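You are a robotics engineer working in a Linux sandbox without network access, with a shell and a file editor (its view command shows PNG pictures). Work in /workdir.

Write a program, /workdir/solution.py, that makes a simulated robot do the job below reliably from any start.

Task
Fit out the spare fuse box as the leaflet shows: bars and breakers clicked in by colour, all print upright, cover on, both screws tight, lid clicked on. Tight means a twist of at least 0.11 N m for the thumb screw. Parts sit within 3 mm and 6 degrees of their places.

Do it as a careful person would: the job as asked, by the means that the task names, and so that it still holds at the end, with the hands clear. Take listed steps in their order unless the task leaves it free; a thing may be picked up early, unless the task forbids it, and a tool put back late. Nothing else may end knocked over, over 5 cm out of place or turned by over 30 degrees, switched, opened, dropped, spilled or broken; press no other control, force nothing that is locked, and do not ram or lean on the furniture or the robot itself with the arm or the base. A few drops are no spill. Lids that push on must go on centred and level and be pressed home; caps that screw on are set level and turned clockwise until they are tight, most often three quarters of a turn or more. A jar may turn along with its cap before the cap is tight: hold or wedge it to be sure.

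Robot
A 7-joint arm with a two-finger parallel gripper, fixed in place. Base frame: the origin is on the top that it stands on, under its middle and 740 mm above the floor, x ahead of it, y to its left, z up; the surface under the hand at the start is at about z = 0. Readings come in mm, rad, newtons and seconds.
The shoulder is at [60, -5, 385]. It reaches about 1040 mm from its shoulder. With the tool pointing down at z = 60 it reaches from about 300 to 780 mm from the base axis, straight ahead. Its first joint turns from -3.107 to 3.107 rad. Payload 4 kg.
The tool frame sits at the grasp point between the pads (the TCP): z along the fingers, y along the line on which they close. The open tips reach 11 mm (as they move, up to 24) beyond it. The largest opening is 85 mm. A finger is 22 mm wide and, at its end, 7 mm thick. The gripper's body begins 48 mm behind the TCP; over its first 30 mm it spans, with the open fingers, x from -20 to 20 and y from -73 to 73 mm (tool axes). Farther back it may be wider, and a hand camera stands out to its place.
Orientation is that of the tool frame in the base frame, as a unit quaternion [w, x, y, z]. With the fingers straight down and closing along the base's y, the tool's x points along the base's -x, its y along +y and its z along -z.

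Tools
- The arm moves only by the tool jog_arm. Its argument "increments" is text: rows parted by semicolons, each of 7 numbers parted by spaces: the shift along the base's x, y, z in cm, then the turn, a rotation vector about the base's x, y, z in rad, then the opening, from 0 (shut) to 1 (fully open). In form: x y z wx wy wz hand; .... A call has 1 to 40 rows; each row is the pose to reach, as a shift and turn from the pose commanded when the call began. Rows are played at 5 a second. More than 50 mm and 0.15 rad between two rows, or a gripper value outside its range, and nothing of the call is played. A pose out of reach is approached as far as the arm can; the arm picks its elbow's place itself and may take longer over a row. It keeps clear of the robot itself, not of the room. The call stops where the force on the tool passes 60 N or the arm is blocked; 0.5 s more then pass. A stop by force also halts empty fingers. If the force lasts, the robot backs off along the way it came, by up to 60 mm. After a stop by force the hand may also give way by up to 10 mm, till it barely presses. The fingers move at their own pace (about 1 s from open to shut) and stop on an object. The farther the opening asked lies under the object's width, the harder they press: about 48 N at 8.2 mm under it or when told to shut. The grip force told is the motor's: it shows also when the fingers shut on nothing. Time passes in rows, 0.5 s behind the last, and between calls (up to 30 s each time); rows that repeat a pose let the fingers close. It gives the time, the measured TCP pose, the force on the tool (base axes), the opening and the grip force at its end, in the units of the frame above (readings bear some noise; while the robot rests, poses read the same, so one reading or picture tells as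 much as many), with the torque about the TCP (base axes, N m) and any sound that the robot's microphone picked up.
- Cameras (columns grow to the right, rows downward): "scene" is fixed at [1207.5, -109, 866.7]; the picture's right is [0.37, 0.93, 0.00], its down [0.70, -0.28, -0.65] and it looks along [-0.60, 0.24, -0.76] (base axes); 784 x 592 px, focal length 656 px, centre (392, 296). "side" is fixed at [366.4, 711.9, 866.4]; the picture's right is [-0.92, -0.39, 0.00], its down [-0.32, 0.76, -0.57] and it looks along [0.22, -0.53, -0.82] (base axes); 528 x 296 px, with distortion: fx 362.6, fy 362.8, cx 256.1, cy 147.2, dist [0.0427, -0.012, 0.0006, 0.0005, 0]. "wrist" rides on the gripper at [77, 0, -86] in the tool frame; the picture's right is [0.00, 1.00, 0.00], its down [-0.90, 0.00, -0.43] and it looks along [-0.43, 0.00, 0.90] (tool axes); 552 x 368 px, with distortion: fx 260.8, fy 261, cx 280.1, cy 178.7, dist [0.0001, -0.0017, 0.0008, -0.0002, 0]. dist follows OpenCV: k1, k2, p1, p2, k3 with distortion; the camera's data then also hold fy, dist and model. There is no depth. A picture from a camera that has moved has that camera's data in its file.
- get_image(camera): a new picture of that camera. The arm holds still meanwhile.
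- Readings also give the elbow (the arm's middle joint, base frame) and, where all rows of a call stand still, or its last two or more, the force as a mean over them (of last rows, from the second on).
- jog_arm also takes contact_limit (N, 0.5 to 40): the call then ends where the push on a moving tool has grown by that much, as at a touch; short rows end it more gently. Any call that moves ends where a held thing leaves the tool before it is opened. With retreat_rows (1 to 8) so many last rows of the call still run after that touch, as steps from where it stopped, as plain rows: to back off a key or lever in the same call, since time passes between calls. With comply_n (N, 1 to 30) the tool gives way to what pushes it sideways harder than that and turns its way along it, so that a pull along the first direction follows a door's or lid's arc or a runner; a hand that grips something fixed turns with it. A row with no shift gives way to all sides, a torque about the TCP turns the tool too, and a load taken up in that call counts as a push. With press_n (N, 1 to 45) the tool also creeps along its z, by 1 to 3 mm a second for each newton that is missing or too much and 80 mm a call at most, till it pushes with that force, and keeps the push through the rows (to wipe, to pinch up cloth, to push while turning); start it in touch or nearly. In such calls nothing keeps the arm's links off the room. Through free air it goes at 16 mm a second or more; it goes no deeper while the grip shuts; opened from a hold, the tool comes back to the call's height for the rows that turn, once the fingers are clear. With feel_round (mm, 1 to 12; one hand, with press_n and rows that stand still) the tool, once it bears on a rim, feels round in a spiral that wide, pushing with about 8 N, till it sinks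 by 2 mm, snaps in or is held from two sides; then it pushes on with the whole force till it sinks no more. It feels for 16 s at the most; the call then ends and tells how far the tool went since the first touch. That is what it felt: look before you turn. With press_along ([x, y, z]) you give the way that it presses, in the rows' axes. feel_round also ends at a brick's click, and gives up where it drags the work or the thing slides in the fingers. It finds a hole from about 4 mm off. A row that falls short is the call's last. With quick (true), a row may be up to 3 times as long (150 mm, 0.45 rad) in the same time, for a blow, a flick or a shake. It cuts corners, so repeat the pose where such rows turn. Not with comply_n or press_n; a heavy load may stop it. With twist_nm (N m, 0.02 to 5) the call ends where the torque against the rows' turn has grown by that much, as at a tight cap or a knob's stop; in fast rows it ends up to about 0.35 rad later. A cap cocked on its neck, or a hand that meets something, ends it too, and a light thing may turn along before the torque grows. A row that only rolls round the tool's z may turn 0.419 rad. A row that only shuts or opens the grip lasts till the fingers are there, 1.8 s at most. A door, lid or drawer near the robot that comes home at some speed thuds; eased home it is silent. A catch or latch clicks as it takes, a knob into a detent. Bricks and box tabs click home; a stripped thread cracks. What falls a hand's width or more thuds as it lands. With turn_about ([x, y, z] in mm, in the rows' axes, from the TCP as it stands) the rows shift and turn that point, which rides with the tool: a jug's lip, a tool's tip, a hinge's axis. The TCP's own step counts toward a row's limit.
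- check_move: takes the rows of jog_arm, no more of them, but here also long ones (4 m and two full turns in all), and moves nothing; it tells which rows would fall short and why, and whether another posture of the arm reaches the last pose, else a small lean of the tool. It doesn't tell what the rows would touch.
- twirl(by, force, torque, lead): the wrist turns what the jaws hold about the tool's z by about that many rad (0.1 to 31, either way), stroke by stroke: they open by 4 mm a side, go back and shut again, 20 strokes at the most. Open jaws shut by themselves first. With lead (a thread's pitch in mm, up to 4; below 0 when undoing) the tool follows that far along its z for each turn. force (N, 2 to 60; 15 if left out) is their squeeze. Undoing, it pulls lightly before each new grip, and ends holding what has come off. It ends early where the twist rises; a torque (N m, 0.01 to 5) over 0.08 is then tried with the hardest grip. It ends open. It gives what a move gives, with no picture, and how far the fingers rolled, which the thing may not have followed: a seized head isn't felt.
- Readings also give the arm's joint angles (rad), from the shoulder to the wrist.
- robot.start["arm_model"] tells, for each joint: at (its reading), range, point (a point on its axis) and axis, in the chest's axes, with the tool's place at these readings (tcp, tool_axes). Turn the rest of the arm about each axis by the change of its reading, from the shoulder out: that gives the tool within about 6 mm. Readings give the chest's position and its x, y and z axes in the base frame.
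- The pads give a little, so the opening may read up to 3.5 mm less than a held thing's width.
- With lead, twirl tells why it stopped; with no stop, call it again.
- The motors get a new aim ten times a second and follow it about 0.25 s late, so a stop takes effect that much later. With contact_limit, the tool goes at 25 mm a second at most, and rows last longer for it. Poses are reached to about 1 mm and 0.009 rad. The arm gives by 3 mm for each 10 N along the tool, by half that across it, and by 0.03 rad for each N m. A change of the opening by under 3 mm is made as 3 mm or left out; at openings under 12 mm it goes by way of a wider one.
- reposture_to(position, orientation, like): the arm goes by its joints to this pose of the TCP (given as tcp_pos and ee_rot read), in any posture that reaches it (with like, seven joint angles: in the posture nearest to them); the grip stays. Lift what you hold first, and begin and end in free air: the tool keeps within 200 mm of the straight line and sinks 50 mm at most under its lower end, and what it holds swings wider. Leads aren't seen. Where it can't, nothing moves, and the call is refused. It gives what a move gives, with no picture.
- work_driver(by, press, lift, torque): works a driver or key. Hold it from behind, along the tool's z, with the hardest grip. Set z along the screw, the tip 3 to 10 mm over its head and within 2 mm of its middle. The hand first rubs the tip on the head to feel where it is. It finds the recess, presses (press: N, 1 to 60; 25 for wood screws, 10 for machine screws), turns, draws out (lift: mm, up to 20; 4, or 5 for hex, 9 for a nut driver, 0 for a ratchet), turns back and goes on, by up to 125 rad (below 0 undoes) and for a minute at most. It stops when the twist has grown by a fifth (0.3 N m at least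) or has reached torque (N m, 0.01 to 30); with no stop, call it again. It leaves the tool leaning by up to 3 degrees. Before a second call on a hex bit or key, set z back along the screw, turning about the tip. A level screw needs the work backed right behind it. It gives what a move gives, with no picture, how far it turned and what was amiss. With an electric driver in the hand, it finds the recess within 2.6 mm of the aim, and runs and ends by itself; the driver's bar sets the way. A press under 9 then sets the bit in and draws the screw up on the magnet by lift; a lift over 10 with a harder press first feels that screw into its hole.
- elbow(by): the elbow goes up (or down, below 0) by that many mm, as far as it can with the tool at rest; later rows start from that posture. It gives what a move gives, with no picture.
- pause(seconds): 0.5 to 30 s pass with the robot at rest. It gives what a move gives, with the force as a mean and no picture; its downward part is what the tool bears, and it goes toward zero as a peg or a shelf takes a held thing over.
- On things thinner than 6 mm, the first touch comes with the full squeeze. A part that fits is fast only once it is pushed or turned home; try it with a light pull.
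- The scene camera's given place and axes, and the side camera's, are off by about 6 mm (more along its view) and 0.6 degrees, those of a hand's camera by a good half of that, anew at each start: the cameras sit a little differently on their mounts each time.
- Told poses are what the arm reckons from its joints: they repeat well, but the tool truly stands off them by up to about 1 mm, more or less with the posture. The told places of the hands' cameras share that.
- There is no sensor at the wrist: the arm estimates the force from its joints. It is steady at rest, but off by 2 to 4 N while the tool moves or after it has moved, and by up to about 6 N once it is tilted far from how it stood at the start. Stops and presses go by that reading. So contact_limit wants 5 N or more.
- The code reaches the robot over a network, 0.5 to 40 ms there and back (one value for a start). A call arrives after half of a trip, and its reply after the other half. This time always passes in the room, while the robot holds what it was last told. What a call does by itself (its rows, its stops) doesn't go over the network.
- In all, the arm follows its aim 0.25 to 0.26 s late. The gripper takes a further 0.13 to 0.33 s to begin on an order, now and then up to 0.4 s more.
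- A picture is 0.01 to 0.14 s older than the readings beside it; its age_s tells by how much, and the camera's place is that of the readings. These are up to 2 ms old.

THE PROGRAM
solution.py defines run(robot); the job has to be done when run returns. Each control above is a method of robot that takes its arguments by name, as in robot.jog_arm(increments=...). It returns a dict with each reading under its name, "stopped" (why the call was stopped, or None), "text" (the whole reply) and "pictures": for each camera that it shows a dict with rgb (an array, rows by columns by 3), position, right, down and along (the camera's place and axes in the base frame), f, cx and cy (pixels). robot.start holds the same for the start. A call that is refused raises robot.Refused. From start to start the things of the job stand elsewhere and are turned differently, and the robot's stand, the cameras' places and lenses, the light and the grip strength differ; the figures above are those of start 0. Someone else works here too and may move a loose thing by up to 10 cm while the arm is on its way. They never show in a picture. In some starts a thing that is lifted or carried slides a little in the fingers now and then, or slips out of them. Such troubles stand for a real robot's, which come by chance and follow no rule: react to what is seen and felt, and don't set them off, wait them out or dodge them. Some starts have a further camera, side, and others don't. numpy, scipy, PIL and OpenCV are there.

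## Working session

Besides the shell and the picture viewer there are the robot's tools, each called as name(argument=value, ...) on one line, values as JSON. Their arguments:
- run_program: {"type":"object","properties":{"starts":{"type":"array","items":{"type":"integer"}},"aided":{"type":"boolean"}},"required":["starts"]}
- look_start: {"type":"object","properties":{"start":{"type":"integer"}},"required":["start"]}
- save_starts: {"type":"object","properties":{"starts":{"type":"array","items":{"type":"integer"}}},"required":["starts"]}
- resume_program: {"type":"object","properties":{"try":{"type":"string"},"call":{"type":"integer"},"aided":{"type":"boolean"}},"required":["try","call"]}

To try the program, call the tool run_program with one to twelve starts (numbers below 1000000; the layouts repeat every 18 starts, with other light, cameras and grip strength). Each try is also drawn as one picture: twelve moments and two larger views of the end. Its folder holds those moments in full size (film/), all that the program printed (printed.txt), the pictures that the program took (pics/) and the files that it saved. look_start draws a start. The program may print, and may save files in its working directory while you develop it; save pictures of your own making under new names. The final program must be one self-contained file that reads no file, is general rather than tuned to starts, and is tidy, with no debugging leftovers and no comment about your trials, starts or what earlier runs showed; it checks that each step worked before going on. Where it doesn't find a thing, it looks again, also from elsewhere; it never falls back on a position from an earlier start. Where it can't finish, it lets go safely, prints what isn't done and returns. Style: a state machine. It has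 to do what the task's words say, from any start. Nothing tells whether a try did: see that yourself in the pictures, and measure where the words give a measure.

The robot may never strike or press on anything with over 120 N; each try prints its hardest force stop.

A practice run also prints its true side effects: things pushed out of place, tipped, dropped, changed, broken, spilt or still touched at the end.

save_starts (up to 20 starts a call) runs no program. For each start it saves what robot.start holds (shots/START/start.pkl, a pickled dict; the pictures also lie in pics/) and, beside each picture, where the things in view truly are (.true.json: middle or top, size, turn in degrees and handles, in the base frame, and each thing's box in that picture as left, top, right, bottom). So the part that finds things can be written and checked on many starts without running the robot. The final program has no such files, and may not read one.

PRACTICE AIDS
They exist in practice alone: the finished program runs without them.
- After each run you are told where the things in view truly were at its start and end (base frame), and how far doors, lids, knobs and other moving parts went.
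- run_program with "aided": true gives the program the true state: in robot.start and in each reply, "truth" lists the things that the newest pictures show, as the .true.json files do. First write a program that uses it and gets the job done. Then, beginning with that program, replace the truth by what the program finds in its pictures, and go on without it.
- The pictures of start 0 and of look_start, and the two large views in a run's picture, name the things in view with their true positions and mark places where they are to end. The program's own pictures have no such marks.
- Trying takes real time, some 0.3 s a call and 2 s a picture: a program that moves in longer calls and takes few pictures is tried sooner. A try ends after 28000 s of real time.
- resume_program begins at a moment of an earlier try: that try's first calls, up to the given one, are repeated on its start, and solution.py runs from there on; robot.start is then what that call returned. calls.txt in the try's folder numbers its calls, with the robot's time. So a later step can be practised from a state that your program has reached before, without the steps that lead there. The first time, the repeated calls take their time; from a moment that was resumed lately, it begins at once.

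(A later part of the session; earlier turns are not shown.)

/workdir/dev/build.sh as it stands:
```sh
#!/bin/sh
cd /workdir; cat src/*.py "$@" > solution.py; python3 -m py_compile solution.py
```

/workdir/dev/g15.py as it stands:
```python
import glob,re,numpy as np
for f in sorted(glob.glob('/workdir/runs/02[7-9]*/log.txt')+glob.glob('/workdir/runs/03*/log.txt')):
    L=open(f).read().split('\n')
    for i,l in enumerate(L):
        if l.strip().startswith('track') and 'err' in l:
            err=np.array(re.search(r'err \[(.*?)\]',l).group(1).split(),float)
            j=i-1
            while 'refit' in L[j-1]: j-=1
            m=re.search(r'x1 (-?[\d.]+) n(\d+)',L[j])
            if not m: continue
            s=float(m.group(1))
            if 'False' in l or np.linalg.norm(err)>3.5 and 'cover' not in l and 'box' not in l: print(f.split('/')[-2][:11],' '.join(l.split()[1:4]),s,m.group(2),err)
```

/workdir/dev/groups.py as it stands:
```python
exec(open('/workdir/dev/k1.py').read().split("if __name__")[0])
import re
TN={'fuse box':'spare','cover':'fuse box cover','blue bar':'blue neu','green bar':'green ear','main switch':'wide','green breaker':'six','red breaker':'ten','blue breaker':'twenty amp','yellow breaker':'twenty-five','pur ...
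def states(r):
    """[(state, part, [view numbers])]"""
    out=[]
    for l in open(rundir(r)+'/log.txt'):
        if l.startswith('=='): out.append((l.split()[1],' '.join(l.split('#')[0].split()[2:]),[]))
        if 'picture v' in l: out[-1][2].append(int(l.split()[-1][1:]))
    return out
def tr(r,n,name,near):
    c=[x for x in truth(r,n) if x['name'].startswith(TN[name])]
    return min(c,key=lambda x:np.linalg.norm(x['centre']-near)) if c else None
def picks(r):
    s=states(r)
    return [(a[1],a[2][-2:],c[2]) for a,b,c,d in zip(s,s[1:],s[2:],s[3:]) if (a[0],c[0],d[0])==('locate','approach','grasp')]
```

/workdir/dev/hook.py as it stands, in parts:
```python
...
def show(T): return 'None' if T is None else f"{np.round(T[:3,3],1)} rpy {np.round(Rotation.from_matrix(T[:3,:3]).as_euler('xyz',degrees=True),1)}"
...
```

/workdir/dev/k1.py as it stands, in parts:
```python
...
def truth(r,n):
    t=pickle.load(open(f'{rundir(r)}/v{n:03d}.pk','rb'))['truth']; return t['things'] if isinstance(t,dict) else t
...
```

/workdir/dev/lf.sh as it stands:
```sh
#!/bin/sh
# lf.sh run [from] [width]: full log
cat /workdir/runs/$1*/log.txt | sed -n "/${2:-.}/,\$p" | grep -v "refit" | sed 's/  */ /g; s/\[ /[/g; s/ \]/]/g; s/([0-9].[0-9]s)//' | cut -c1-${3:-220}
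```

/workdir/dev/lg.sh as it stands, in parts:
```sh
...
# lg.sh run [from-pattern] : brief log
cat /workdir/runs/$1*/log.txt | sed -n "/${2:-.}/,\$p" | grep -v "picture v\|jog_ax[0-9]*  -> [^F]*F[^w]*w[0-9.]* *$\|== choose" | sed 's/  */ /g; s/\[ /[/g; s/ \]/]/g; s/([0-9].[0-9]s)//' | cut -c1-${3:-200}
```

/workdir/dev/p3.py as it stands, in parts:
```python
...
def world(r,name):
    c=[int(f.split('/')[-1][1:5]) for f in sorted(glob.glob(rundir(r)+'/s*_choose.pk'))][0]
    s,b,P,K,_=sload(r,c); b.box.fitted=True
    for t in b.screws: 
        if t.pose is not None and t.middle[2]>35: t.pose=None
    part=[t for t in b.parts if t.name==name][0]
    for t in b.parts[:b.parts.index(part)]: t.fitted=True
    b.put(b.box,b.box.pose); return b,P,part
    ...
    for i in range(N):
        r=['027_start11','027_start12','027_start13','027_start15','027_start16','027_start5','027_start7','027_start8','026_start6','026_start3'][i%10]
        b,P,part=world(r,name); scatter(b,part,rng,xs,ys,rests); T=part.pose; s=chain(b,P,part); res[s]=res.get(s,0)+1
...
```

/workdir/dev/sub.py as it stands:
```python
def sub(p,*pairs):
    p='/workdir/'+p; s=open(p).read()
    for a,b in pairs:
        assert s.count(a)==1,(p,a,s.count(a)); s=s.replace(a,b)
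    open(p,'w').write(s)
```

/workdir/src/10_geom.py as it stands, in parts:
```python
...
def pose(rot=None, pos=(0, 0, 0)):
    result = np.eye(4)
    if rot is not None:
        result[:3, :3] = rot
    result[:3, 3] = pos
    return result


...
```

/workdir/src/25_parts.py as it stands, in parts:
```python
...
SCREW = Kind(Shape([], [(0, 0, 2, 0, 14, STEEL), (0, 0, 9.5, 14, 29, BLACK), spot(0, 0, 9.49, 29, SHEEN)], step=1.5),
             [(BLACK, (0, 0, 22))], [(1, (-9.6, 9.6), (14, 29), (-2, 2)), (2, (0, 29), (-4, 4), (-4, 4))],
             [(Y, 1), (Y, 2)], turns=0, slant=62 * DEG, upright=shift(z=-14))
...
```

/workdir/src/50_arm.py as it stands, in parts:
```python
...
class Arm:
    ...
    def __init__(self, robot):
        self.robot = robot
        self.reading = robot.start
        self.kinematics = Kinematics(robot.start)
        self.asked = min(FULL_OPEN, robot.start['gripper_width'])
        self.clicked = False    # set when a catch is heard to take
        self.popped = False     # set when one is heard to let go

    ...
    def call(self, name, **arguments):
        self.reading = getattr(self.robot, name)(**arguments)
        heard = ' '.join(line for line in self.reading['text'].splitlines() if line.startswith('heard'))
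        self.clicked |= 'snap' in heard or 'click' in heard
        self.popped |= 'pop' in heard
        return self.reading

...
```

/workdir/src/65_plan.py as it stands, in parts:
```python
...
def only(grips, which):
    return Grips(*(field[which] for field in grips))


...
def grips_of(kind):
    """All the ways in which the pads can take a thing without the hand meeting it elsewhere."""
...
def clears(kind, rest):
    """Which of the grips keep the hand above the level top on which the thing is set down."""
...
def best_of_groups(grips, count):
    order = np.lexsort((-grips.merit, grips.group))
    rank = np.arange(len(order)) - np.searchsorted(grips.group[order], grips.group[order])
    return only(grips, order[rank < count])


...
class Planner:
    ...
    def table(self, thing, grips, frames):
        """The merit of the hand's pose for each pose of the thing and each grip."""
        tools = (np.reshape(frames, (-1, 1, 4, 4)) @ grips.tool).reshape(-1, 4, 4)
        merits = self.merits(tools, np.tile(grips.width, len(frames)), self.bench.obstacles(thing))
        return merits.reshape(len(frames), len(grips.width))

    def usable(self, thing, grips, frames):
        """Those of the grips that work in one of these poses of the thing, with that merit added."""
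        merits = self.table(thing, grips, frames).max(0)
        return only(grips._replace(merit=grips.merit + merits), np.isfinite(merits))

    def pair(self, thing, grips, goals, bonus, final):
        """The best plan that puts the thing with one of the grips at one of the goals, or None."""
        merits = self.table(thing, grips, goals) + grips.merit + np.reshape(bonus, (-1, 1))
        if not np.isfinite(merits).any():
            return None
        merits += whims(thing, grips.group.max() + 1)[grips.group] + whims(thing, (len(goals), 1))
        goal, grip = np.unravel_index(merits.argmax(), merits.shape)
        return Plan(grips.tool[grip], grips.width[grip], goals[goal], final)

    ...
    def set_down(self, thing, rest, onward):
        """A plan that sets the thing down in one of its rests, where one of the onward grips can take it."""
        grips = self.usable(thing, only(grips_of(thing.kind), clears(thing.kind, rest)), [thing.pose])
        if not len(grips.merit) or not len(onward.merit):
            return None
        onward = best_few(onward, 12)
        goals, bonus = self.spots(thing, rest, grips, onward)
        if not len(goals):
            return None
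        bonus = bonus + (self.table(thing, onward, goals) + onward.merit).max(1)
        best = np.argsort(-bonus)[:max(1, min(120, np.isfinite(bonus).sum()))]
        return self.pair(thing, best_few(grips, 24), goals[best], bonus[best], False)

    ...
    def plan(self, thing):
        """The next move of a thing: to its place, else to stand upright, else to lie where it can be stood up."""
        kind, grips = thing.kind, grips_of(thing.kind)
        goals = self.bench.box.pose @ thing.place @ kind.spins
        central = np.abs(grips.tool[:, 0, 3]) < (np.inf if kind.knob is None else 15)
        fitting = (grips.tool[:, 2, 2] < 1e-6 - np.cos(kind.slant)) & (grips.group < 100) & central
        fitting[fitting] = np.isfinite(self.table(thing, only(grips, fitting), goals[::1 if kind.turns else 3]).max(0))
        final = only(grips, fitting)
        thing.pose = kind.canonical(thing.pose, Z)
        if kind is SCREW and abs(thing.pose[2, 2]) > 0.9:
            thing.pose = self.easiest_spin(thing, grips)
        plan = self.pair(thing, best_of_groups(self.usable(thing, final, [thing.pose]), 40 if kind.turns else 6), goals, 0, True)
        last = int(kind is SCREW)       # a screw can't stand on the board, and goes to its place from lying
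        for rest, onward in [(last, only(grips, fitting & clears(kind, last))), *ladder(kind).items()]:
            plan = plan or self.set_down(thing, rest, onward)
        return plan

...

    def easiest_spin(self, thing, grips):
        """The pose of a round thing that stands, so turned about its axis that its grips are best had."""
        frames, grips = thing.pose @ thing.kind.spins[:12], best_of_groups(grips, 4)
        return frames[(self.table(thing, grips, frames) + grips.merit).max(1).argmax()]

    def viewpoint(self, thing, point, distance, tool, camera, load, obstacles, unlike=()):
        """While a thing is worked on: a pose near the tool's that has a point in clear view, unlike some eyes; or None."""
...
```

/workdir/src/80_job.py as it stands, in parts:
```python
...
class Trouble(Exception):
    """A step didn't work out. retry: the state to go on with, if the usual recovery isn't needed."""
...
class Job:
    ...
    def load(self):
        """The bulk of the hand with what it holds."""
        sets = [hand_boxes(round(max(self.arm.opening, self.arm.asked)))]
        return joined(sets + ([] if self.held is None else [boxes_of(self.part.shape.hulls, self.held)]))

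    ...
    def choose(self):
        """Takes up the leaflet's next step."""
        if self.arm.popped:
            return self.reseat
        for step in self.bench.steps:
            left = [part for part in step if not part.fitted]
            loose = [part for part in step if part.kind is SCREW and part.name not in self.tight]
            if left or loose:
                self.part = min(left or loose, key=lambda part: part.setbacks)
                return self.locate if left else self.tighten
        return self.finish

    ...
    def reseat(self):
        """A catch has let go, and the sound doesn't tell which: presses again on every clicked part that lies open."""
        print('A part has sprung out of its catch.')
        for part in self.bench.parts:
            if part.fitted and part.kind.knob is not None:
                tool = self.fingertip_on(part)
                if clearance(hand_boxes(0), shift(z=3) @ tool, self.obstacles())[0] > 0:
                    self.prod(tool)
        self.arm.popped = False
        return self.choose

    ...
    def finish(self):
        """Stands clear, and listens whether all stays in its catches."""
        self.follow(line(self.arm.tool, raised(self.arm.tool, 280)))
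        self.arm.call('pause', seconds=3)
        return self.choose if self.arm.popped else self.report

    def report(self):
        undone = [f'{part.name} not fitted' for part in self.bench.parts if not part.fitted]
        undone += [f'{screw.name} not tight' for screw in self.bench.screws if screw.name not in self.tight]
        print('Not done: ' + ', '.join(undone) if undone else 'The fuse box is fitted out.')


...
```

```bash
cd /workdir; export OMP_NUM_THREADS=1 OPENBLAS_NUM_THREADS=1; python3 - <<'E'
import sys; sys.path.insert(0,'dev')
from sub import sub
sub('src/50_arm.py',("self.popped = False     # set when one is heard to let go","self.pops = 0           # counts up when one is heard to let go"),("self.popped |= 'pop' in heard","self.pops += 'pop' in heard"))
sub('src/80_job.py',("""        if self.arm.popped:
            return self.reseat
""","""        if self.arm.pops:
            raise Trouble('a catch was heard to let go', self.reseat)
"""),("""        \"\"\"A catch has let go, and the sound doesn't tell which: presses again on every clicked part that lies open.\"\"\"
        print('A part has sprung out of its catch.')
""","""        \"\"\"The sound doesn't tell which catch has let go: presses again on every clicked part that lies open.\"\"\"
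        heard = self.arm.pops
"""),("        self.arm.popped = False\n","        self.arm.pops -= heard\n"),("self.choose if self.arm.popped else","self.choose if self.arm.pops else"),
("""        print('Not done""","""        undone += ['a part may be out of its catch'] if self.arm.pops else []
        print('Not done"""))
s=open('dev/p3.py').read()
s=s.replace("r=['027_start11','027_start12','027_start13','027_start15','027_start16','027_start5','027_start7','027_start8','026_start6','026_start3'][i%10]","R=['031_start53','031_start57','031_start58','031_start51','031_start54','031_start55','031_start59','031_start52','027_start11','027_start12','027_start13','027_start15','027_start5','027_start7','027_start8','026_start6','029_start46']; r=R[i%len(R)]")
open('dev/p3.py','w').write(s)
E
grep -n popped src/*.py dev/hook.py; (T=400 python3 dev/p3.py 'left screw' '(150,420),(0,260),[1,1,2]' 70 & T=400 SEED=1 python3 dev/p3.py 'right screw' '(-200,420),(-150,260),[1,1,2]' 70; wait)
```

```text
031_start55  w19 w19 w19 w19 w19 w19 w19 LOOP [-175.   67.   25.] [698. -88.  25.]
027_start12  w19 w19 w19 w19 w19 w19 w19 LOOP [166.  87.  25.] [393. 100.  24.]
027_start12  w19 w19 w19 w19 w19 w19 w19 LOOP [ -30. -147.   25.] [697. 125.  25.]
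027_start15  w19 w19 w19 w19 w19 w19 w19 LOOP [196. 180.  15.] [313. 120.  14.]
{' w19 w19': 16, ' w19': 8, ' w29 w19': 6, ' w19 w19 w19 w19 w19 w19 w19 LOOP': 1, ' w19 w19 w19': 2}
{' w19': 6, ' w29 w19': 2, ' w19 w19': 11, ' w19 w19 w19 w19 w19 w19 w19 LOOP': 3, ' w19 w19 w19': 2}
```

```bash
cd /workdir; export OMP_NUM_THREADS=1 OPENBLAS_NUM_THREADS=1; ls -t /tmp/f_*.pk | head -4; cat > dev/p6.py <<'E'
exec(open('/workdir/dev/p3.py').read().split("T0=time")[0])
for f in sorted(glob.glob('/tmp/f_*.pk'),key=os.path.getmtime)[-4:]:
    r,name,T=pickle.load(open(f,'rb')); b,P,part=world(r,name); part.pose=T; print(r,name)
    sd=P.set_down
    def g(thing,rest,onward):
        t=time.time(); p=sd(thing,rest,onward); print('   set_down',rest,len(onward.width),p is not None,round(time.time()-t,1)); return p
    P.set_down=g
    for i in range(3):
        pl=P.plan(part); print(' from',show(part.pose),'tool',show(pl.tool),'goal',show(pl.goal),pl.final); part.pose=pl.goal
        if pl.final: break
E
python3 dev/p6.py | sed 's/  */ /g; s/\[ /[/g; s/ \]/]/g'
```

```text
/tmp/f_righ11.pk
/tmp/f_righ9.pk
/tmp/f_left9.pk
/tmp/f_righ5.pk
031_start55 right screw
 set_down 1 155 False 0.0
 set_down 1 132 False 0.0
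 set_down 2 37 True 1.2
 from [697.78 -88.43 39.] rpy [-180. 0. 130.26] tool [0. 0. 2.93] rpy [0. 0. 180.] goal [727. -93.75 39.] rpy [180. 0. 67.91] False
 set_down 1 155 False 0.0
 set_down 1 132 False 0.0
 set_down 2 37 True 1.1
 from [727. -93.75 39.] rpy [180. 0. 130.26] tool [0. 0. 2.93] rpy [0. 0. 180.] goal [727. -93.75 39.] rpy [180. 0. 45.41] False
 set_down 1 155 False 0.0
 set_down 1 132 False 0.0
 set_down 2 37 True 1.1
 from [727. -93.75 39.] rpy [180. 0. 130.26] tool [0. 0. 2.93] rpy [0. 0. 180.] goal [727. -93.75 39.] rpy [180. 0. 45.41] False
027_start12 left screw
 set_down 1 119 False 0.1
 set_down 1 132 False 0.1
 set_down 2 37 True 0.9
 from [392.51 99.7 39.] rpy [180. 0. 143.53] tool [-0.77 0. 1.19] rpy [0. -15. 0.] goal [430.71 185.42 39.] rpy [-180. -0. -45.38] False
 set_down 1 119 False 0.1
 set_down 1 132 False 0.1
 set_down 2 37 True 1.3
 from [430.71 185.42 39.] rpy [180. 0. 143.53] tool [-2.54 0. 2.23] rpy [0. -7.5 180.] goal [430.71 185.42 39.] rpy [-180. 0. -135.38] False
 set_down 1 119 False 0.1
 set_down 1 132 False 0.1
 set_down 2 37 True 1.3
 from [430.71 185.42 39.] rpy [180. 0. 143.53] tool [-2.54 0. 2.23] rpy [0. -7.5 180.] goal [430.71 185.42 39.] rpy [-180. 0. -135.38] False
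027_start12 right screw
 set_down 1 155 False 0.0
 set_down 1 132 False 0.0
 set_down 2 37 True 1.2
 from [697.02 124.94 39.] rpy [180. 0. 143.53] tool [0. 0. 2.93] rpy [0. 0. 180.] goal [693.85 -116.88 39.] rpy [180. -0. 44.62] False
 set_down 1 155 False 0.0
 set_down 1 132 False 0.0
 set_down 2 37 True 1.0
 from [693.85 -116.88 39.] rpy [180. 0. 143.53] tool [0. 0. 2.93] rpy [0. 0. 180.] goal [693.85 -116.88 39.] rpy [180. 0. 67.12] False
 set_down 1 155 False 0.0
 set_down 1 132 False 0.0
 set_down 2 37 True 1.0
 from [693.85 -116.88 39.] rpy [180. 0. 143.53] tool [0. 0. 2.93] rpy [0. 0. 180.] goal [693.85 -116.88 39.] rpy [180. 0. 67.12] False
027_start15 right screw
 set_down 1 155 False 0.0
 set_down 1 132 False 0.0
 set_down 2 37 True 0.6
 from [313.5 120.05 29.] rpy [-180. 0. 155.06] tool [-1.93 0. 1.16] rpy [0. -22.5 180.] goal [438.62 249.6 39.] rpy [-180. 0. -135.15] False
 set_down 1 155 False 0.1
 set_down 1 132 False 0.1
 set_down 2 37 True 1.3
 from [438.62 249.6 39.] rpy [180. 0. 155.06] tool [-2.54 0. 2.23] rpy [0. -7.5 180.] goal [438.62 249.6 39.] rpy [-180. 0. -135.15] False
 set_down 1 155 False 0.0
 set_down 1 132 False 0.0
 set_down 2 37 True 1.3
 from [438.62 249.6 39.] rpy [180. 0. 155.06] tool [-2.54 0. 2.23] rpy [0. -7.5 180.] goal [438.62 249.6 39.] rpy [-180. 0. -135.15] False
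```

```bash
cd /workdir; export OMP_NUM_THREADS=1 OPENBLAS_NUM_THREADS=1; python3 - <<'E'
import sys; sys.path.insert(0,'dev')
from sub import sub
sub('src/65_plan.py',("""    def easiest_spin(self, thing, grips):
        \"\"\"The pose of a round thing that stands, so turned about its axis that its grips are best had.\"\"\"
        frames, grips = thing.pose @ thing.kind.spins[:12], best_of_groups(grips, 4)
        return frames[(self.table(thing, grips, frames) + grips.merit).max(1).argmax()]

""",""),("""    def pair(self, thing""","""    def at_hand(self, thing, which):
        \"\"\"Those of its grips so marked that can take the thing; one that is round and stands is first thought turned to suit.\"\"\"
        kind, grips = thing.kind, grips_of(thing.kind)
        if kind is SCREW and abs(thing.pose[2, 2]) > 0.9:
            few = best_of_groups(only(grips, which & clears(kind, 0 if thing.pose[2, 2] > 0 else 2)), 4)
            frames = thing.pose @ kind.spins
            thing.pose = frames[(self.table(thing, few, frames) + few.merit).max(1, initial=-np.inf).argmax()]
        return self.usable(thing, only(grips, which), [thing.pose])

    def pair(self, thing"""),
("grips = self.usable(thing, only(grips_of(thing.kind), clears(thing.kind, rest)), [thing.pose])","grips = self.at_hand(thing, clears(thing.kind, rest))"),
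("""        final = only(grips, fitting)
""",""),("""        if kind is SCREW and abs(thing.pose[2, 2]) > 0.9:
            thing.pose = self.easiest_spin(thing, grips)
""",""),("best_of_groups(self.usable(thing, final, [thing.pose]), 40","best_of_groups(self.at_hand(thing, fitting), 40"))
E
sed -n '/def plan/,/return plan/p' src/65_plan.py; python3 dev/p6.py | sed 's/  */ /g; s/\[ /[/g; s/ \]/]/g' | grep -v set_down;  sed -i 's/part.pose=pl.goal$/part.pose=pl.goal; part.regrasps+=1/' dev/p3.py; (T=420 SEED=2 python3 dev/p3.py 'left screw' '(150,420),(0,260),[1,2]' 70 & T=420 SEED=3 python3 dev/p3.py 'right screw' '(-200,420),(-150,260),[1,2]' 70; wait)
```

```text
    def plan(self, thing):
        """The next move of a thing: to its place, else to stand upright, else to lie where it can be stood up."""
        kind, grips = thing.kind, grips_of(thing.kind)
        goals = self.bench.box.pose @ thing.place @ kind.spins
        central = np.abs(grips.tool[:, 0, 3]) < (np.inf if kind.knob is None else 15)
        fitting = (grips.tool[:, 2, 2] < 1e-6 - np.cos(kind.slant)) & (grips.group < 100) & central
        fitting[fitting] = np.isfinite(self.table(thing, only(grips, fitting), goals[::1 if kind.turns else 3]).max(0))
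        thing.pose = kind.canonical(thing.pose, Z)
        plan = self.pair(thing, best_of_groups(self.at_hand(thing, fitting), 40 if kind.turns else 6), goals, 0, True)
        last = int(kind is SCREW)       # a screw can't stand on the board, and goes to its place from lying
        for rest, onward in [(last, only(grips, fitting & clears(kind, last))), *ladder(kind).items()]:
            plan = plan or self.set_down(thing, rest, onward)
        return plan
031_start55 right screw
 from [697.78 -88.43 39.] rpy [180. 0. 85.26] tool [-14.11 0. 1.06] rpy [0. -30. 180.] goal [444.93 240.11 19.5] rpy [-50.15 90. -49.74] False
 from [444.93 240.11 19.5] rpy [0. 90. 0.41] tool [-17.85 0. 34.12] rpy [180. -60. 0.] goal [517.83 131.3 62.3] rpy [0. 0. -89.56] True
027_start12 left screw
 from [392.51 99.7 39.] rpy [-180. -0. -96.47] tool [-15.28 0. 1.59] rpy [0. -37.5 180.] goal [345.98 256.7 19.5] rpy [-36.09 90. -36.47] False
 from [345.98 256.7 19.5] rpy [-0. 90. -0.38] tool [-17.55 0. 34.96] rpy [180. -52.5 0.] goal [619.43 -53.96 62.3] rpy [0. 0. 89.96] True
027_start12 right screw
 from [697.02 124.94 39.] rpy [180. 0. 98.53] tool [-16.66 0. 2.01] rpy [0. 45. 0.] goal [373.83 250.96 19.5] rpy [166.41 90. -36.47] False
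 from [373.83 250.96 19.5] rpy [180. 90. -22.88] tool [-17.85 0. 34.12] rpy [180. -60. 0.] goal [471.04 94.63 62.3] rpy [0. 0. -105.04] True
027_start15 right screw
 from [313.5 120.05 29.] rpy [-180. 0. -144.94] tool [-14.11 0. 1.06] rpy [0. -30. 180.] goal [362.58 333.91 19.5] rpy [42.71 90. -24.94] False
 from [362.58 333.91 19.5] rpy [0. 90. -67.65] tool [-17.85 0. 34.12] rpy [180. -60. 0.] goal [469.58 166.33 62.3] rpy [0. 0. -90.16] True
029_start46  NONE [151. 236.  15.] [333. -50.  15.]
{' w19 w19': 24, ' w19 w19 w19': 2, ' w19': 10, ' w29 w19': 3, ' NONE': 1}
{' w19 w19': 23, ' w19': 11, ' w29 w19': 4, ' w19 w19 w19': 1}
```

```bash
cd /workdir
dev/build.sh dev/hook.py && python3 -c "import ast;ast.parse(open('solution.py').read())"
```

```text
(no output)
```

run_program(starts=[60,61,62,63,64,65,66,67], aided=true)

```text
start 60: the program ran to its end; ended at 1193 s after 488 calls; force stops 0; side effects: none; picture: runs/032_start60/film.png
truly, at the start (base frame, mm): spare fuse box middle [544.0, -49.0, 39.0], turned 135.0 degrees; fuse box cover middle [864.0, -209.0, 36.0], turned -46.0 degrees; blue neutral bar middle [716.0, 17.0, 16.0], turned -118.0 degrees; green earth bar middle [636.0, 106.0, 16.0], turned -54.0 degrees; wide main switch module middle [294.0, 311.0, 26.0], turned 135.0 degrees; six amp breaker middle [320.0, 200.0, 48.0], turned 135.0 degrees; ten amp breaker middle [416.0, 105.0, 48.0], turned 135.0 degrees; twenty amp breaker middle [435.0, 244.0, 48.0], turned 135.0 degrees; twenty-five amp breaker middle [368.0, 152.0, 48.0], turned 135.0 degrees; thirty-two amp breaker middle [387.0, 291.0, 48.0], turned 135.0 degrees; thumb screw middle [371.0, 53.0, 20.0], turned -175.0 degrees; thumb screw middle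 [334.0, 102.0, 20.0], turned 166.0 degrees; smoked lid middle [712.0, -327.0, 20.0], turned 135.0 degrees; fuse box leaflet middle [353.0, -244.0, 133.0], turned 127.0 degrees; fuse box board middle [569.0, -25.0, 13.0], turned 135.0 degrees
truly, at the end (base frame, mm): spare fuse box middle [545.0, -50.0, 39.0], turned 135.0 degrees; fuse box cover middle [546.0, -50.0, 58.0], turned 135.0 degrees; blue neutral bar middle [534.0, -117.0, 42.0], turned 135.0 degrees; green earth bar middle [478.0, -60.0, 42.0], turned -45.0 degrees; wide main switch module middle [577.0, -81.0, 56.0], turned 135.0 degrees; six amp breaker middle [558.0, -62.0, 56.0], turned 135.0 degrees; ten amp breaker middle [545.0, -50.0, 56.0], turned 135.0 degrees; twenty amp breaker middle [532.0, -37.0, 56.0], turned 135.0 degrees; twenty-five amp breaker middle [520.0, -24.0, 56.0], turned 135.0 degrees; thirty-two amp breaker middle [507.0, -11.0, 56.0], turned 135.0 degrees; thumb screw middle [471.0, 25.0, 72.0], turned 46.0 degrees; thumb screw middle [619.0, -124.0, 72.0], turned 47.0 degrees; smoked lid middle [546.0, -50.0, 89.0], turned 135.0 degrees; fuse box board middle [569.0, -25.0, 13.0], turned 135.0 degrees; fuse box leaflet middle [353.0, -244.0, 133.0], turned 127.0 degrees
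The fuse box is fitted out.

start 61: the program ran to its end; ended at 1294 s after 539 calls; force stops 0; side effects: none; picture: runs/032_start61/film.png
truly, at the start (base frame, mm): spare fuse box middle [544.0, 21.0, 39.0], turned 135.0 degrees; fuse box cover middle [813.0, -120.0, 36.0], turned 135.0 degrees; blue neutral bar middle [671.0, 119.0, 16.0], turned -122.0 degrees; green earth bar middle [644.0, 193.0, 15.0], turned 50.0 degrees; wide main switch module middle [335.0, 423.0, 26.0], turned 135.0 degrees; six amp breaker middle [320.0, 271.0, 48.0], turned 135.0 degrees; ten amp breaker middle [416.0, 175.0, 48.0], turned 135.0 degrees; twenty amp breaker middle [435.0, 315.0, 48.0], turned 135.0 degrees; twenty-five amp breaker middle [368.0, 223.0, 48.0], turned 135.0 degrees; thirty-two amp breaker middle [387.0, 362.0, 48.0], turned 135.0 degrees; thumb screw middle [411.0, 116.0, 20.0], turned 78.0 degrees; thumb screw middle [308.0, 156.0, 27.0], turned 135.0 degrees; smoked lid middle [700.0, -249.0, 20.0], turned 103.0 degrees
truly, at the end (base frame, mm): spare fuse box middle [545.0, 21.0, 39.0], turned 135.0 degrees; fuse box cover middle [545.0, 22.0, 58.0], turned 135.0 degrees; blue neutral bar middle [534.0, -46.0, 42.0], turned -45.0 degrees; green earth bar middle [478.0, 11.0, 42.0], turned 135.0 degrees; wide main switch module middle [577.0, -10.0, 56.0], turned 135.0 degrees; six amp breaker middle [558.0, 9.0, 56.0], turned 135.0 degrees; ten amp breaker middle [545.0, 21.0, 56.0], turned 135.0 degrees; twenty amp breaker middle [532.0, 34.0, 56.0], turned 135.0 degrees; twenty-five amp breaker middle [519.0, 47.0, 56.0], turned 135.0 degrees; thirty-two amp breaker middle [507.0, 59.0, 56.0], turned 135.0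 degrees; thumb screw middle [619.0, -53.0, 72.0], turned -86.0 degrees; thumb screw middle [471.0, 96.0, 72.0], turned 140.0 degrees; smoked lid middle [545.0, 22.0, 89.0], turned 135.0 degrees; fuse box board middle [569.0, 46.0, 13.0], turned 135.0 degrees; fuse box leaflet middle [347.0, -169.0, 133.0], turned 137.0 degrees
blue bar: it is not where it was
The fuse box is fitted out.

start 62: the program ran to its end; ended at 1309 s after 546 calls; force stops 0; side effects: none; picture: runs/032_start62/film.png
truly, at the start (base frame, mm): spare fuse box middle [544.0, 21.0, 39.0], turned 135.0 degrees; fuse box cover middle [813.0, -120.0, 36.0], turned 135.0 degrees; blue neutral bar middle [682.0, 114.0, 16.0], turned -6.0 degrees; green earth bar middle [601.0, 201.0, 16.0], turned 104.0 degrees; wide main switch module middle [544.0, 249.0, 28.0], turned -1.0 degrees; six amp breaker middle [320.0, 271.0, 48.0], turned 135.0 degrees; ten amp breaker middle [416.0, 175.0, 48.0], turned 135.0 degrees; twenty amp breaker middle [435.0, 315.0, 48.0], turned 135.0 degrees; twenty-five amp breaker middle [368.0, 223.0, 48.0], turned 135.0 degrees; thirty-two amp breaker middle [387.0, 362.0, 48.0], turned 135.0 degrees; thumb screw middle [321.0, 101.0, 20.0], turned -46.0 degrees; thumb screw middle [281.0, 98.0, 10.0], turned 117.0 degrees; smoked lid middle [700.0, -205.0, 20.0], turned 135.0 degrees; fuse box leaflet middle [395.0, -174.0, 133.0], turned 137.0 degrees; yellow t-shirt middle [630.0, -546.0, 22.0], its own corners (two of the hem, then the upper outer ends) [[578.0, -526.0, 3.0], [638.0, -544.0, 2.0], [610.0, -612.0, 1.0], [681.0, -433.0, 2.0]], the middle of its top edge [688.0, -553.0, 2.0], 22% lying open
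truly, at the end (base frame, mm): spare fuse box middle [545.0, 21.0, 39.0], turned 135.0 degrees; fuse box cover middle [546.0, 21.0, 58.0], turned 135.0 degrees; blue neutral bar middle [534.0, -46.0, 42.0], turned 135.0 degrees; green earth bar middle [478.0, 11.0, 42.0], turned 135.0 degrees; wide main switch module middle [577.0, -11.0, 56.0], turned 135.0 degrees; six amp breaker middle [558.0, 8.0, 56.0], turned 135.0 degrees; ten amp breaker middle [545.0, 21.0, 56.0], turned 135.0 degrees; twenty amp breaker middle [532.0, 34.0, 56.0], turned 134.0 degrees; twenty-five amp breaker middle [520.0, 47.0, 56.0], turned 135.0 degrees; thirty-two amp breaker middle [507.0, 59.0, 56.0], turned 135.0 degrees; thumb screw middle [471.0, 96.0, 72.0], turned -4.0 degrees; thumb screw middle [619.0, -53.0, 72.0], turned -105.0 degrees; smoked lid middle [546.0, 21.0, 89.0], turned 135.0 degrees; fuse box board middle [569.0, 46.0, 13.0], turned 135.0 degrees; fuse box leaflet middle [395.0, -174.0, 133.0], turned 137.0 degrees
green bar: it is not where it was
The fuse box is fitted out.

start 63: the program ran to its end; ended at 1321 s after 549 calls; force stops 0; side effects: none; picture: runs/032_start63/film.png
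truly, at the start (base frame, mm): spare fuse box middle [615.0, 23.0, 39.0], turned 135.0 degrees; fuse box cover middle [948.0, -164.0, 36.0], turned 141.0 degrees; blue neutral bar middle [748.0, 57.0, 16.0], turned -72.0 degrees; green earth bar middle [665.0, 168.0, 16.0], turned -168.0 degrees; wide main switch module middle [564.0, 271.0, 28.0], turned -17.0 degrees; six amp breaker middle [391.0, 272.0, 48.0], turned 135.0 degrees; ten amp breaker middle [486.0, 177.0, 48.0], turned 135.0 degrees; twenty amp breaker middle [505.0, 316.0, 48.0], turned 135.0 degrees; twenty-five amp breaker middle [439.0, 224.0, 48.0], turned 135.0 degrees; thirty-two amp breaker middle [458.0, 364.0, 48.0], turned 135.0 degrees; thumb screw middle [430.0, 101.0, 20.0], turned -139.0 degrees; thumb screw middle [332.0, 95.0, 10.0], turned 161.0 degrees; smoked lid middle [823.0, -278.0, 20.0], turned -74.0 degrees; fuse box leaflet middle [476.0, -200.0, 133.0], turned 139.0 degrees; yellow t-shirt middle [701.0, -546.0, 22.0], its own corners (two of the hem, then the upper outer ends) [[649.0, -527.0, 3.0], [708.0, -544.0, 2.0], [680.0, -613.0, 1.0], [752.0, -434.0, 2.0]], the middle of its top edge [758.0, -553.0, 2.0], 22% lying open
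truly, at the end (base frame, mm): spare fuse box middle [616.0, 24.0, 39.0], turned 135.0 degrees; fuse box cover middle [615.0, 24.0, 58.0], turned 135.0 degrees; blue neutral bar middle [605.0, -43.0, 42.0], turned -45.0 degrees; green earth bar middle [549.0, 13.0, 42.0], turned 135.0 degrees; wide main switch module middle [648.0, -8.0, 56.0], turned 135.0 degrees; six amp breaker middle [629.0, 11.0, 56.0], turned 135.0 degrees; ten amp breaker middle [616.0, 24.0, 56.0], turned 135.0 degrees; twenty amp breaker middle [603.0, 36.0, 56.0], turned 135.0 degrees; twenty-five amp breaker middle [590.0, 49.0, 56.0], turned 135.0 degrees; thirty-two amp breaker middle [577.0, 62.0, 56.0], turned 135.0 degrees; thumb screw middle [541.0, 98.0, 72.0], turned 42.0 degrees; thumb screw middle [690.0, -50.0, 72.0], turned 44.0 degrees; smoked lid middle [615.0, 24.0, 89.0], turned 135.0 degrees; fuse box board middle [640.0, 48.0, 13.0], turned 135.0 degrees; fuse box leaflet middle [476.0, -200.0, 133.0], turned 139.0 degrees
The fuse box is fitted out.

start 64: the program ran to its end; ended at 1299 s after 540 calls; force stops 0; side effects: none; picture: runs/032_start64/film.png
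truly, at the start (base frame, mm): spare fuse box middle [580.0, -14.0, 39.0], turned 135.0 degrees; fuse box cover middle [849.0, -155.0, 36.0], turned 135.0 degrees; blue neutral bar middle [728.0, 77.0, 16.0], turned -98.0 degrees; green earth bar middle [639.0, 200.0, 13.0], turned 123.0 degrees; wide main switch module middle [260.0, 227.0, 28.0], turned 150.0 degrees; six amp breaker middle [356.0, 236.0, 48.0], turned 135.0 degrees; ten amp breaker middle [451.0, 140.0, 48.0], turned 135.0 degrees; twenty amp breaker middle [470.0, 279.0, 48.0], turned 135.0 degrees; twenty-five amp breaker middle [404.0, 187.0, 48.0], turned 135.0 degrees; thirty-two amp breaker middle [423.0, 327.0, 48.0], turned 135.0 degrees; thumb screw middle [393.0, 26.0, 20.0], turned -86.0 degrees; thumb screw middle [307.0, 43.0, 10.0], turned -160.0 degrees; smoked lid middle [707.0, -222.0, 20.0], turned -46.0 degrees; fuse box board middle [605.0, 11.0, 13.0], turned 135.0 degrees
truly, at the end (base frame, mm): spare fuse box middle [581.0, -14.0, 39.0], turned 135.0 degrees; fuse box cover middle [581.0, -13.0, 58.0], turned 135.0 degrees; blue neutral bar middle [570.0, -81.0, 42.0], turned 136.0 degrees; green earth bar middle [514.0, -24.0, 42.0], turned 136.0 degrees; wide main switch module middle [613.0, -45.0, 56.0], turned 135.0 degrees; six amp breaker middle [594.0, -26.0, 56.0], turned 135.0 degrees; ten amp breaker middle [581.0, -14.0, 56.0], turned 135.0 degrees; twenty amp breaker middle [568.0, -1.0, 56.0], turned 135.0 degrees; twenty-five amp breaker middle [556.0, 12.0, 56.0], turned 135.0 degrees; thirty-two amp breaker middle [543.0, 25.0, 56.0], turned 135.0 degrees; thumb screw middle [507.0, 61.0, 72.0], turned 65.0 degrees; thumb screw middle [655.0,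 -88.0, 72.0], turned -84.0 degrees; smoked lid middle [581.0, -13.0, 89.0], turned -45.0 degrees; fuse box board middle [605.0, 11.0, 13.0], turned 135.0 degrees; fuse box leaflet middle [465.0, -246.0, 133.0], turned 140.0 degrees
right screw: it is not where it was
right screw: it is not where it was
The fuse box is fitted out.

start 65: the program ran to its end; ended at 1445 s after 600 calls; force stops 0; side effects: none; picture: runs/032_start65/film.png
truly, at the start (base frame, mm): spare fuse box middle [544.0, 21.0, 39.0], turned 135.0 degrees; fuse box cover middle [813.0, -120.0, 36.0], turned 135.0 degrees; blue neutral bar middle [658.0, 92.0, 16.0], turned -130.0 degrees; green earth bar middle [518.0, 232.0, 16.0], turned -105.0 degrees; wide main switch module middle [326.0, 371.0, 28.0], turned 132.0 degrees; six amp breaker middle [320.0, 271.0, 48.0], turned 135.0 degrees; ten amp breaker middle [416.0, 175.0, 48.0], turned 135.0 degrees; twenty amp breaker middle [435.0, 315.0, 48.0], turned 135.0 degrees; twenty-five amp breaker middle [368.0, 223.0, 48.0], turned 135.0 degrees; thirty-two amp breaker middle [387.0, 362.0, 48.0], turned 135.0 degrees; thumb screw middle [353.0, 87.0, 20.0], turned -11.0 degrees; thumb screw middle [235.0, 70.0, 10.0], turned 20.0 degrees; smoked lid middle [700.0, -205.0, 20.0], turned 135.0 degrees; fuse box leaflet middle [419.0, -206.0, 133.0], turned 133.0 degrees; fuse box board middle [569.0, 46.0, 13.0], turned 135.0 degrees; yellow t-shirt middle [630.0, -546.0, 22.0], its own corners (two of the hem, then the upper outer ends) [[578.0, -527.0, 3.0], [637.0, -544.0, 2.0], [610.0, -613.0, 1.0], [681.0, -434.0, 2.0]], the middle of its top edge [687.0, -553.0, 2.0], 22% lying open
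truly, at the end (base frame, mm): spare fuse box middle [545.0, 21.0, 39.0], turned 135.0 degrees; fuse box cover middle [544.0, 21.0, 58.0], turned 135.0 degrees; blue neutral bar middle [534.0, -46.0, 42.0], turned -45.0 degrees; green earth bar middle [478.0, 11.0, 42.0], turned 135.0 degrees; wide main switch module middle [577.0, -11.0, 56.0], turned 134.0 degrees; six amp breaker middle [558.0, 9.0, 56.0], turned 135.0 degrees; ten amp breaker middle [545.0, 21.0, 56.0], turned 134.0 degrees; twenty amp breaker middle [532.0, 34.0, 56.0], turned 135.0 degrees; twenty-five amp breaker middle [519.0, 47.0, 56.0], turned 135.0 degrees; thirty-two amp breaker middle [507.0, 59.0, 56.0], turned 135.0 degrees; thumb screw middle [471.0, 95.0, 72.0], turned 46.0 degrees; thumb screw middle [619.0, -53.0, 72.0], turned -60.0 degrees; smoked lid middle [544.0, 21.0, 89.0], turned 135.0 degrees; fuse box board middle [569.0, 46.0, 13.0], turned 135.0 degrees; fuse box leaflet middle [419.0, -206.0, 133.0], turned 133.0 degrees
green bar: it has left the fingers
green bar: it is not where it was
green breaker: it has left the fingers
green breaker: it has left the fingers
The fuse box is fitted out.

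start 66: the program ran to its end; ended at 1249 s after 522 calls; force stops 0; side effects: none; picture: runs/032_start66/film.png
truly, at the start (base frame, mm): spare fuse box middle [544.0, 21.0, 39.0], turned 135.0 degrees; fuse box cover middle [813.0, -120.0, 36.0], turned 135.0 degrees; blue neutral bar middle [710.0, 121.0, 16.0], turned 152.0 degrees; green earth bar middle [573.0, 166.0, 16.0], turned 153.0 degrees; wide main switch module middle [504.0, 235.0, 28.0], turned -127.0 degrees; six amp breaker middle [320.0, 271.0, 48.0], turned 135.0 degrees; ten amp breaker middle [416.0, 175.0, 48.0], turned 135.0 degrees; twenty amp breaker middle [435.0, 315.0, 48.0], turned 135.0 degrees; twenty-five amp breaker middle [368.0, 223.0, 48.0], turned 135.0 degrees; thirty-two amp breaker middle [387.0, 362.0, 48.0], turned 135.0 degrees; thumb screw middle [339.0, 125.0, 27.0], turned 135.0 degrees; thumb screw middle [308.0, 156.0, 27.0], turned 135.0 degrees; smoked lid middle [646.0, -196.0, 20.0], turned 137.0 degrees
truly, at the end (base frame, mm): spare fuse box middle [544.0, 21.0, 39.0], turned 135.0 degrees; fuse box cover middle [545.0, 21.0, 58.0], turned 135.0 degrees; blue neutral bar middle [533.0, -46.0, 42.0], turned 135.0 degrees; green earth bar middle [477.0, 11.0, 42.0], turned -45.0 degrees; wide main switch module middle [576.0, -11.0, 56.0], turned 135.0 degrees; six amp breaker middle [557.0, 8.0, 56.0], turned 135.0 degrees; ten amp breaker middle [544.0, 21.0, 56.0], turned 135.0 degrees; twenty amp breaker middle [532.0, 34.0, 56.0], turned 134.0 degrees; twenty-five amp breaker middle [519.0, 47.0, 56.0], turned 135.0 degrees; thirty-two amp breaker middle [506.0, 59.0, 56.0], turned 135.0 degrees; thumb screw middle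 [470.0, 96.0, 72.0], turned 49.0 degrees; thumb screw middle [618.0, -53.0, 72.0], turned -44.0 degrees; smoked lid middle [545.0, 21.0, 89.0], turned 135.0 degrees; fuse box board middle [569.0, 46.0, 13.0], turned 135.0 degrees; fuse box leaflet middle [436.0, -205.0, 133.0], turned 135.0 degrees
The fuse box is fitted out.

start 67: the program ran to its end; ended at 1228 s after 526 calls; force stops 0; side effects: none; picture: runs/032_start67/film.png
truly, at the start (base frame, mm): spare fuse box middle [580.0, 57.0, 39.0], turned 135.0 degrees; fuse box cover middle [849.0, -85.0, 36.0], turned 135.0 degrees; blue neutral bar middle [723.0, 145.0, 16.0], turned 79.0 degrees; green earth bar middle [616.0, 178.0, 16.0], turned -61.0 degrees; wide main switch module middle [570.0, 278.0, 28.0], turned 20.0 degrees; six amp breaker middle [356.0, 306.0, 48.0], turned 135.0 degrees; ten amp breaker middle [451.0, 211.0, 48.0], turned 135.0 degrees; twenty amp breaker middle [470.0, 350.0, 48.0], turned 135.0 degrees; twenty-five amp breaker middle [404.0, 258.0, 48.0], turned 135.0 degrees; thirty-two amp breaker middle [423.0, 397.0, 48.0], turned 135.0 degrees; thumb screw middle [444.0, 137.0, 20.0], turned -46.0 degrees; thumb screw middle [344.0, 191.0, 27.0], turned 135.0 degrees; smoked lid middle [735.0, -170.0, 20.0], turned 135.0 degrees; fuse box leaflet middle [380.0, -132.0, 133.0], turned 143.0 degrees; fuse box board middle [605.0, 81.0, 13.0], turned 135.0 degrees
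truly, at the end (base frame, mm): spare fuse box middle [581.0, 57.0, 39.0], turned 135.0 degrees; fuse box cover middle [581.0, 57.0, 58.0], turned 135.0 degrees; blue neutral bar middle [570.0, -10.0, 42.0], turned 135.0 degrees; green earth bar middle [513.0, 46.0, 42.0], turned -45.0 degrees; wide main switch module middle [612.0, 25.0, 56.0], turned 135.0 degrees; six amp breaker middle [593.0, 44.0, 56.0], turned 135.0 degrees; ten amp breaker middle [581.0, 57.0, 56.0], turned 135.0 degrees; twenty amp breaker middle [568.0, 70.0, 56.0], turned 135.0 degrees; twenty-five amp breaker middle [555.0, 82.0, 56.0], turned 135.0 degrees; thirty-two amp breaker middle [543.0, 95.0, 56.0], turned 135.0 degrees; thumb screw middle [655.0, -18.0, 72.0], turned -90.0 degrees; thumb screw middle [506.0, 131.0, 72.0], turned -13.0 degrees; smoked lid middle [581.0, 57.0, 89.0], turned 135.0 degrees; fuse box board middle [605.0, 81.0, 13.0], turned 135.0 degrees; fuse box leaflet middle [380.0, -132.0, 133.0], turned 143.0 degrees
The fuse box is fitted out.
```

```bash
cd /workdir; export OMP_NUM_THREADS=1 OPENBLAS_NUM_THREADS=1; python3 dev/g15.py | grep ^032; for r in 64 65; do grep -B3 "TROUBLE.*not where" runs/032_start$r/log.txt | grep -v picture | sed 's/  */ /g; s/\[ /[/g; s/ \]/]/g; s/([0-9].[0-9]s)//' | cut -c1-170; done; grep -h heard runs/03[12]*/log.txt | sed "s/.*heard/heard/" | cut -c1-30 | sort | uniq -c; cat > dev/g16.py <<'E'
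exec(open('/workdir/dev/groups.py').read())
# when did things that were not being handled move?
for r in sys.argv[1:]:
    last={}
    for st,name,ks in states(r):
        for k in ks:
            for x in truth(r,k) or []:
                if 'centre' not in x or 'thumb' in x['name']: continue
                c=np.array(x['centre']); n=x['name']
                if n in last and np.linalg.norm(c-last[n][0])>1.9 and not (name in TN and n.startswith(TN[name])) and not (last[n][2] in TN and n.startswith(TN[last[n][2]])):
                    print(r,n,'moved',c-last[n][0],'between',last[n][1],last[n][2],'and',k,st,name)
                last[n]=(c,k,name)
E
python3 dev/g16.py 031_start5{1,2,3,4,5,7,8,9} 032_start6{0,1,2,3,4,5,6,7} | sed 's/  */ /g; s/\[ /[/g' | head -50
```

```text
032_start61 blue bar False -0.09 210 [ 43.4  17.  -43.7]
032_start62 green bar False 0.29 210 [ 0.4  0.8 -0.1]
032_start64 right screw False -0.11 122 [188.7 366.3 -38.3]
032_start65 green bar False -0.12 210 [-18.5 -88.7  -0.6]
 refit right screw x1 -0.11 n122 moved [-0.44 -1.94 2.9] 11.6deg 
 track right screw False moved [0. 0. 0.] 0.0deg TRUE [-200.1 -365.8 143.] err [188.7 366.3 -38.3] tilt 0/78 
 #418 t=716 jog_ax6 -> [625.3 -513.3 188.9] F[1.8 2.4 1.7] w39.2 
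!! TROUBLE right screw it is not where it was 
== locate right screw #418 t=716 real=1020
 refit right screw x0 0.00 n0 moved [-0.13 -0.27 2.9] 11.6deg 
 find right screw False [642.4 -514.5 83.5] rpy [-0. 78.4 64.6] moved [0. 0. 0.] 0.0deg 
!! TROUBLE right screw it is not where it was 
 refit green bar x1 -0.12 n210 moved [-0.2 -0.1 -0.71] 0.1deg 
 track green bar False moved [0. 0. 0.] 0.0deg TRUE [23. 88.1 46.6] err [-18.5 -88.7 -0.6] tilt 0/0 
 #129 t=261 jog_ax6 -> [479.4 231. 123.9] F[-0.5 -0.3 0.] w66.1 
!! TROUBLE green bar it is not where it was 
      1 heard: pop']
    145 heard: snap']
      4 heard: thud']
031_start51 fuse box leaflet moved [-1. 2. 0.] between 16 blue bar and 17 locate blue bar
032_start66 smoked lid moved [71. -55. 0.] between 19 blue bar and 20 approach blue bar
```

```bash
cd /workdir; dev/lf.sh 031_start51 "== set_down blue bar" 190 | head -14; echo; dev/lf.sh 032_start64 "== survey" 170 | grep "find .* screw\|== .*right screw\|TROUBLE\|plan\|holder" | head -30; grep "== locate right" runs/032_start64/log.txt; cat runs/032_start64/log.txt | sed -n '/== locate right screw/,/== reach/p' | grep -v jog_ | head -20 | sed 's/  */ /g; s/\[ /[/g; s/ \]/]/g' | cut -c1-150
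```

```text
== set_down blue bar #34 t=82 real=261
 #35 t=86 elbowx1 by=90.32930578843741 -> [714.4 137.3 94.3] F[1.1 1.5 -0.6] w55.9 
 #36 t=91 jog_ax21 -> [642.6 -112.7 103.9] F[-0.2 -0.6 -0.4] w55.9 
 #37 picture v016
 in_hand TRUE [-8.3 -0.4 20.] err [-1.7 -0.3 2.6] tilt 0/16 SLID 0.69 n116 intool moved [-1.41 -0.7 0.5] 15.6deg inbox [-201. 62.4 70.3] rpy [15.6 0.9 41.9] 
 glance False 
 #38 t=95 jog_ax6 conta=7.0 -> [643.9 -120.5 36.4] F[-0.6 -0.7 -0.6] w55.9 ['the forearm leant on something, up to 6 N']
 #39 t=98 jog_ax21 conta=5 -> [650. -126.9 33.1] F[-0.9 -0.6 -1.5] w55.9 stopped in row 13: the force on the tool changed by as much ['the forearm leant on something, up to 23 N']
 #40 t=99 jog_ax1 -> [650. -127.4 33.8] F[-0.6 -0.4 -1.5] w66.0 ['the forearm leant on something, up to 9 N']
 #41 t=101 jog_ax6 -> [649.1 -165. 110.8] F[0.4 0. -1.5] w66.0 ['the forearm leant on something, up to 9 N']
== locate blue bar #41 t=101 real=285
 #42 t=103 elbowx1 by=18.429335872268155 -> [649.2 -165.3 111.3] F[1.2 0.7 -1.] w66.0 
 #43 t=106 jog_ax9 -> [645. -84.7 105.6] F[0. 0. -0.6] w66.0 
 #44 picture v017

 find screw holder True [360.6 105.8 9.9] rpy [0. 0. 135.] 
 find left screw True [313.6 30.1 9.4] rpy [90.1 85.2 -156.7] 
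 find right screw True [750.9 -446.6 12.4] rpy [179.6 81. -154.4] 
 plan final=False w=56.0 tool [0. 18.6 21.1] rpy [180. -60. -90.] lean 150>60 goal [520.8 241.3 10.] rpy [-0. 0. -135.2] 
 plan final=True w=56.0 tool [0. -4. 24.7] rpy [180. -0. -90.] lean 0>0 goal [570.8 -81. 31.1] rpy [0. 0.1 134.8] 
 plan final=False w=56.0 tool [0. 19.3 2.8] rpy [-0. -75. 90.] lean 14>15 goal [533.8 199.2 16.1] rpy [90. -0. 22.3] 
 plan final=False w=56.0 tool [0. 17. 23.6] rpy [180. 45. 90.] lean 45>45 goal [555.9 170.5 10.] rpy [0. -0. -0.2] 
 plan final=True w=56.0 tool [0. -2. 22.7] rpy [180. -0. -90.] lean 0>0 goal [514.7 -24.5 31.] rpy [0. 0. 134.9] 
 plan final=False w=45.0 tool [10.1 0. 74.3] rpy [180. -45. 180.] lean 45>45 goal [503. 223.7 10.] rpy [-0. -0. 112.3] 
 plan final=True w=45.0 tool [-0. 0. 72.7] rpy [180. 0. 180.] lean 0>0 goal [613.5 -45.5 18.5] rpy [0. 0. 134.9] 
 plan final=True w=45.0 tool [4. 0. 72.7] rpy [180. 0. 180.] lean 0>0 goal [595. -26.6 18.5] rpy [0. 0. 134.9] 
 plan final=True w=45.0 tool [4. 0. 72.7] rpy [180. 0. 180.] lean 0>0 goal [582.5 -14.1 18.5] rpy [0. 0. 134.9] 
 plan final=True w=45.0 tool [4. 0. 72.7] rpy [180. 0. 180.] lean 0>0 goal [569.9 -1.5 18.5] rpy [0. 0. 134.9] 
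 plan final=True w=45.0 tool [4. 0. 72.7] rpy [180. 0. 180.] lean 0>0 goal [557. 11.6 18.5] rpy [0. 0. 134.9] 
 plan final=True w=45.0 tool [4. 0. 72.7] rpy [180. 0. 0.] lean 0>0 goal [544.3 24.3 18.5] rpy [0. 0. 134.9] 
 find right screw False [750.9 -446.6 12.4] rpy [179.6 81. -154.4] moved [0. 0. 0.] 0.0deg 
 plan final=True w=54.0 tool [26.6 0. 63.2] rpy [180. -22.5 180.] lean 23>22 goal [582.2 -13.9 32.] rpy [0. 0. 134.9] 
 find left screw True [312.5 29.2 9.4] rpy [-90.1 89.3 19.8] moved [-1.11 -0.89 -0.02] 6.4deg 
 plan final=True w=19.2 tool [-16.7 0. 38.2] rpy [180. -45. 0.] lean 45>45 goal [656.7 -87.9 62.3] rpy [0. 0. -105.2] 
 find left screw True [656.9 -88.4 61.3] rpy [0. -0. -27.8] moved [0.45 0.23 -0.97] 77.3deg 
== locate right screw #408 t=688 real=985
 find right screw True [642.4 -514.5 83.5] rpy [77.1 26.1 148.8] moved [-108.58 -67.9 71.14] 76.1deg 
== reach right screw #415 t=699 real=997
 plan final=False w=29.0 tool [-17.5 -4.6 14.5] rpy [-90. 0. -105.] lean 49>15 goal [772.4 -161.9 19.5] rpy [-24.7 90. 87.6] 
== approach right screw #416 t=714 real=1018
!! TROUBLE right screw it is not where it was 
== locate right screw #418 t=716 real=1020
 find right screw False [642.4 -514.5 83.5] rpy [-0. 78.4 64.6] moved [0. 0. 0.] 0.0deg 
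!! TROUBLE right screw it is not where it was 
== recover right screw #418 t=716 real=1020
== locate right screw #408 t=688 real=985
== locate right screw #418 t=716 real=1020
== locate right screw #428 t=729 real=1039
== locate right screw #454 t=783 real=1093
== locate right screw #408 t=688 real=985
 #411 picture v135
 #413 picture v136
 #415 picture v137
 refit right screw x3 -0.08 n405 moved [-0.07 -0.15 -2.89] 9.0deg (0.1s)
 refit right screw x3 0.70 n304 moved [-108.58 -67.9 71.14] 76.1deg (0.1s)
 find right screw True [642.4 -514.5 83.5] rpy [77.1 26.1 148.8] moved [-108.58 -67.9 71.14] 76.1deg (2.2s)
 glance False (0.1s)
== reach right screw #415 t=699 real=997
== locate right screw #418 t=716 real=1020
 refit right screw x0 0.00 n0 moved [-0.13 -0.27 2.9] 11.6deg (0.0s)
 find right screw False [642.4 -514.5 83.5] rpy [-0. 78.4 64.6] moved [0. 0. 0.] 0.0deg (0.1s)
!! TROUBLE right screw it is not where it was 
== recover right screw #418 t=716 real=1020
== survey right screw #419 t=718 real=1021
 #421 picture v139
 #422 t=724 elbowx1 by=41.85459172079709 -> [742.5 -209.3 257.7] F[1.9 3. 1.9] w39.2 
 #424 picture v140
 #426 picture v141
 #428 picture v142
```

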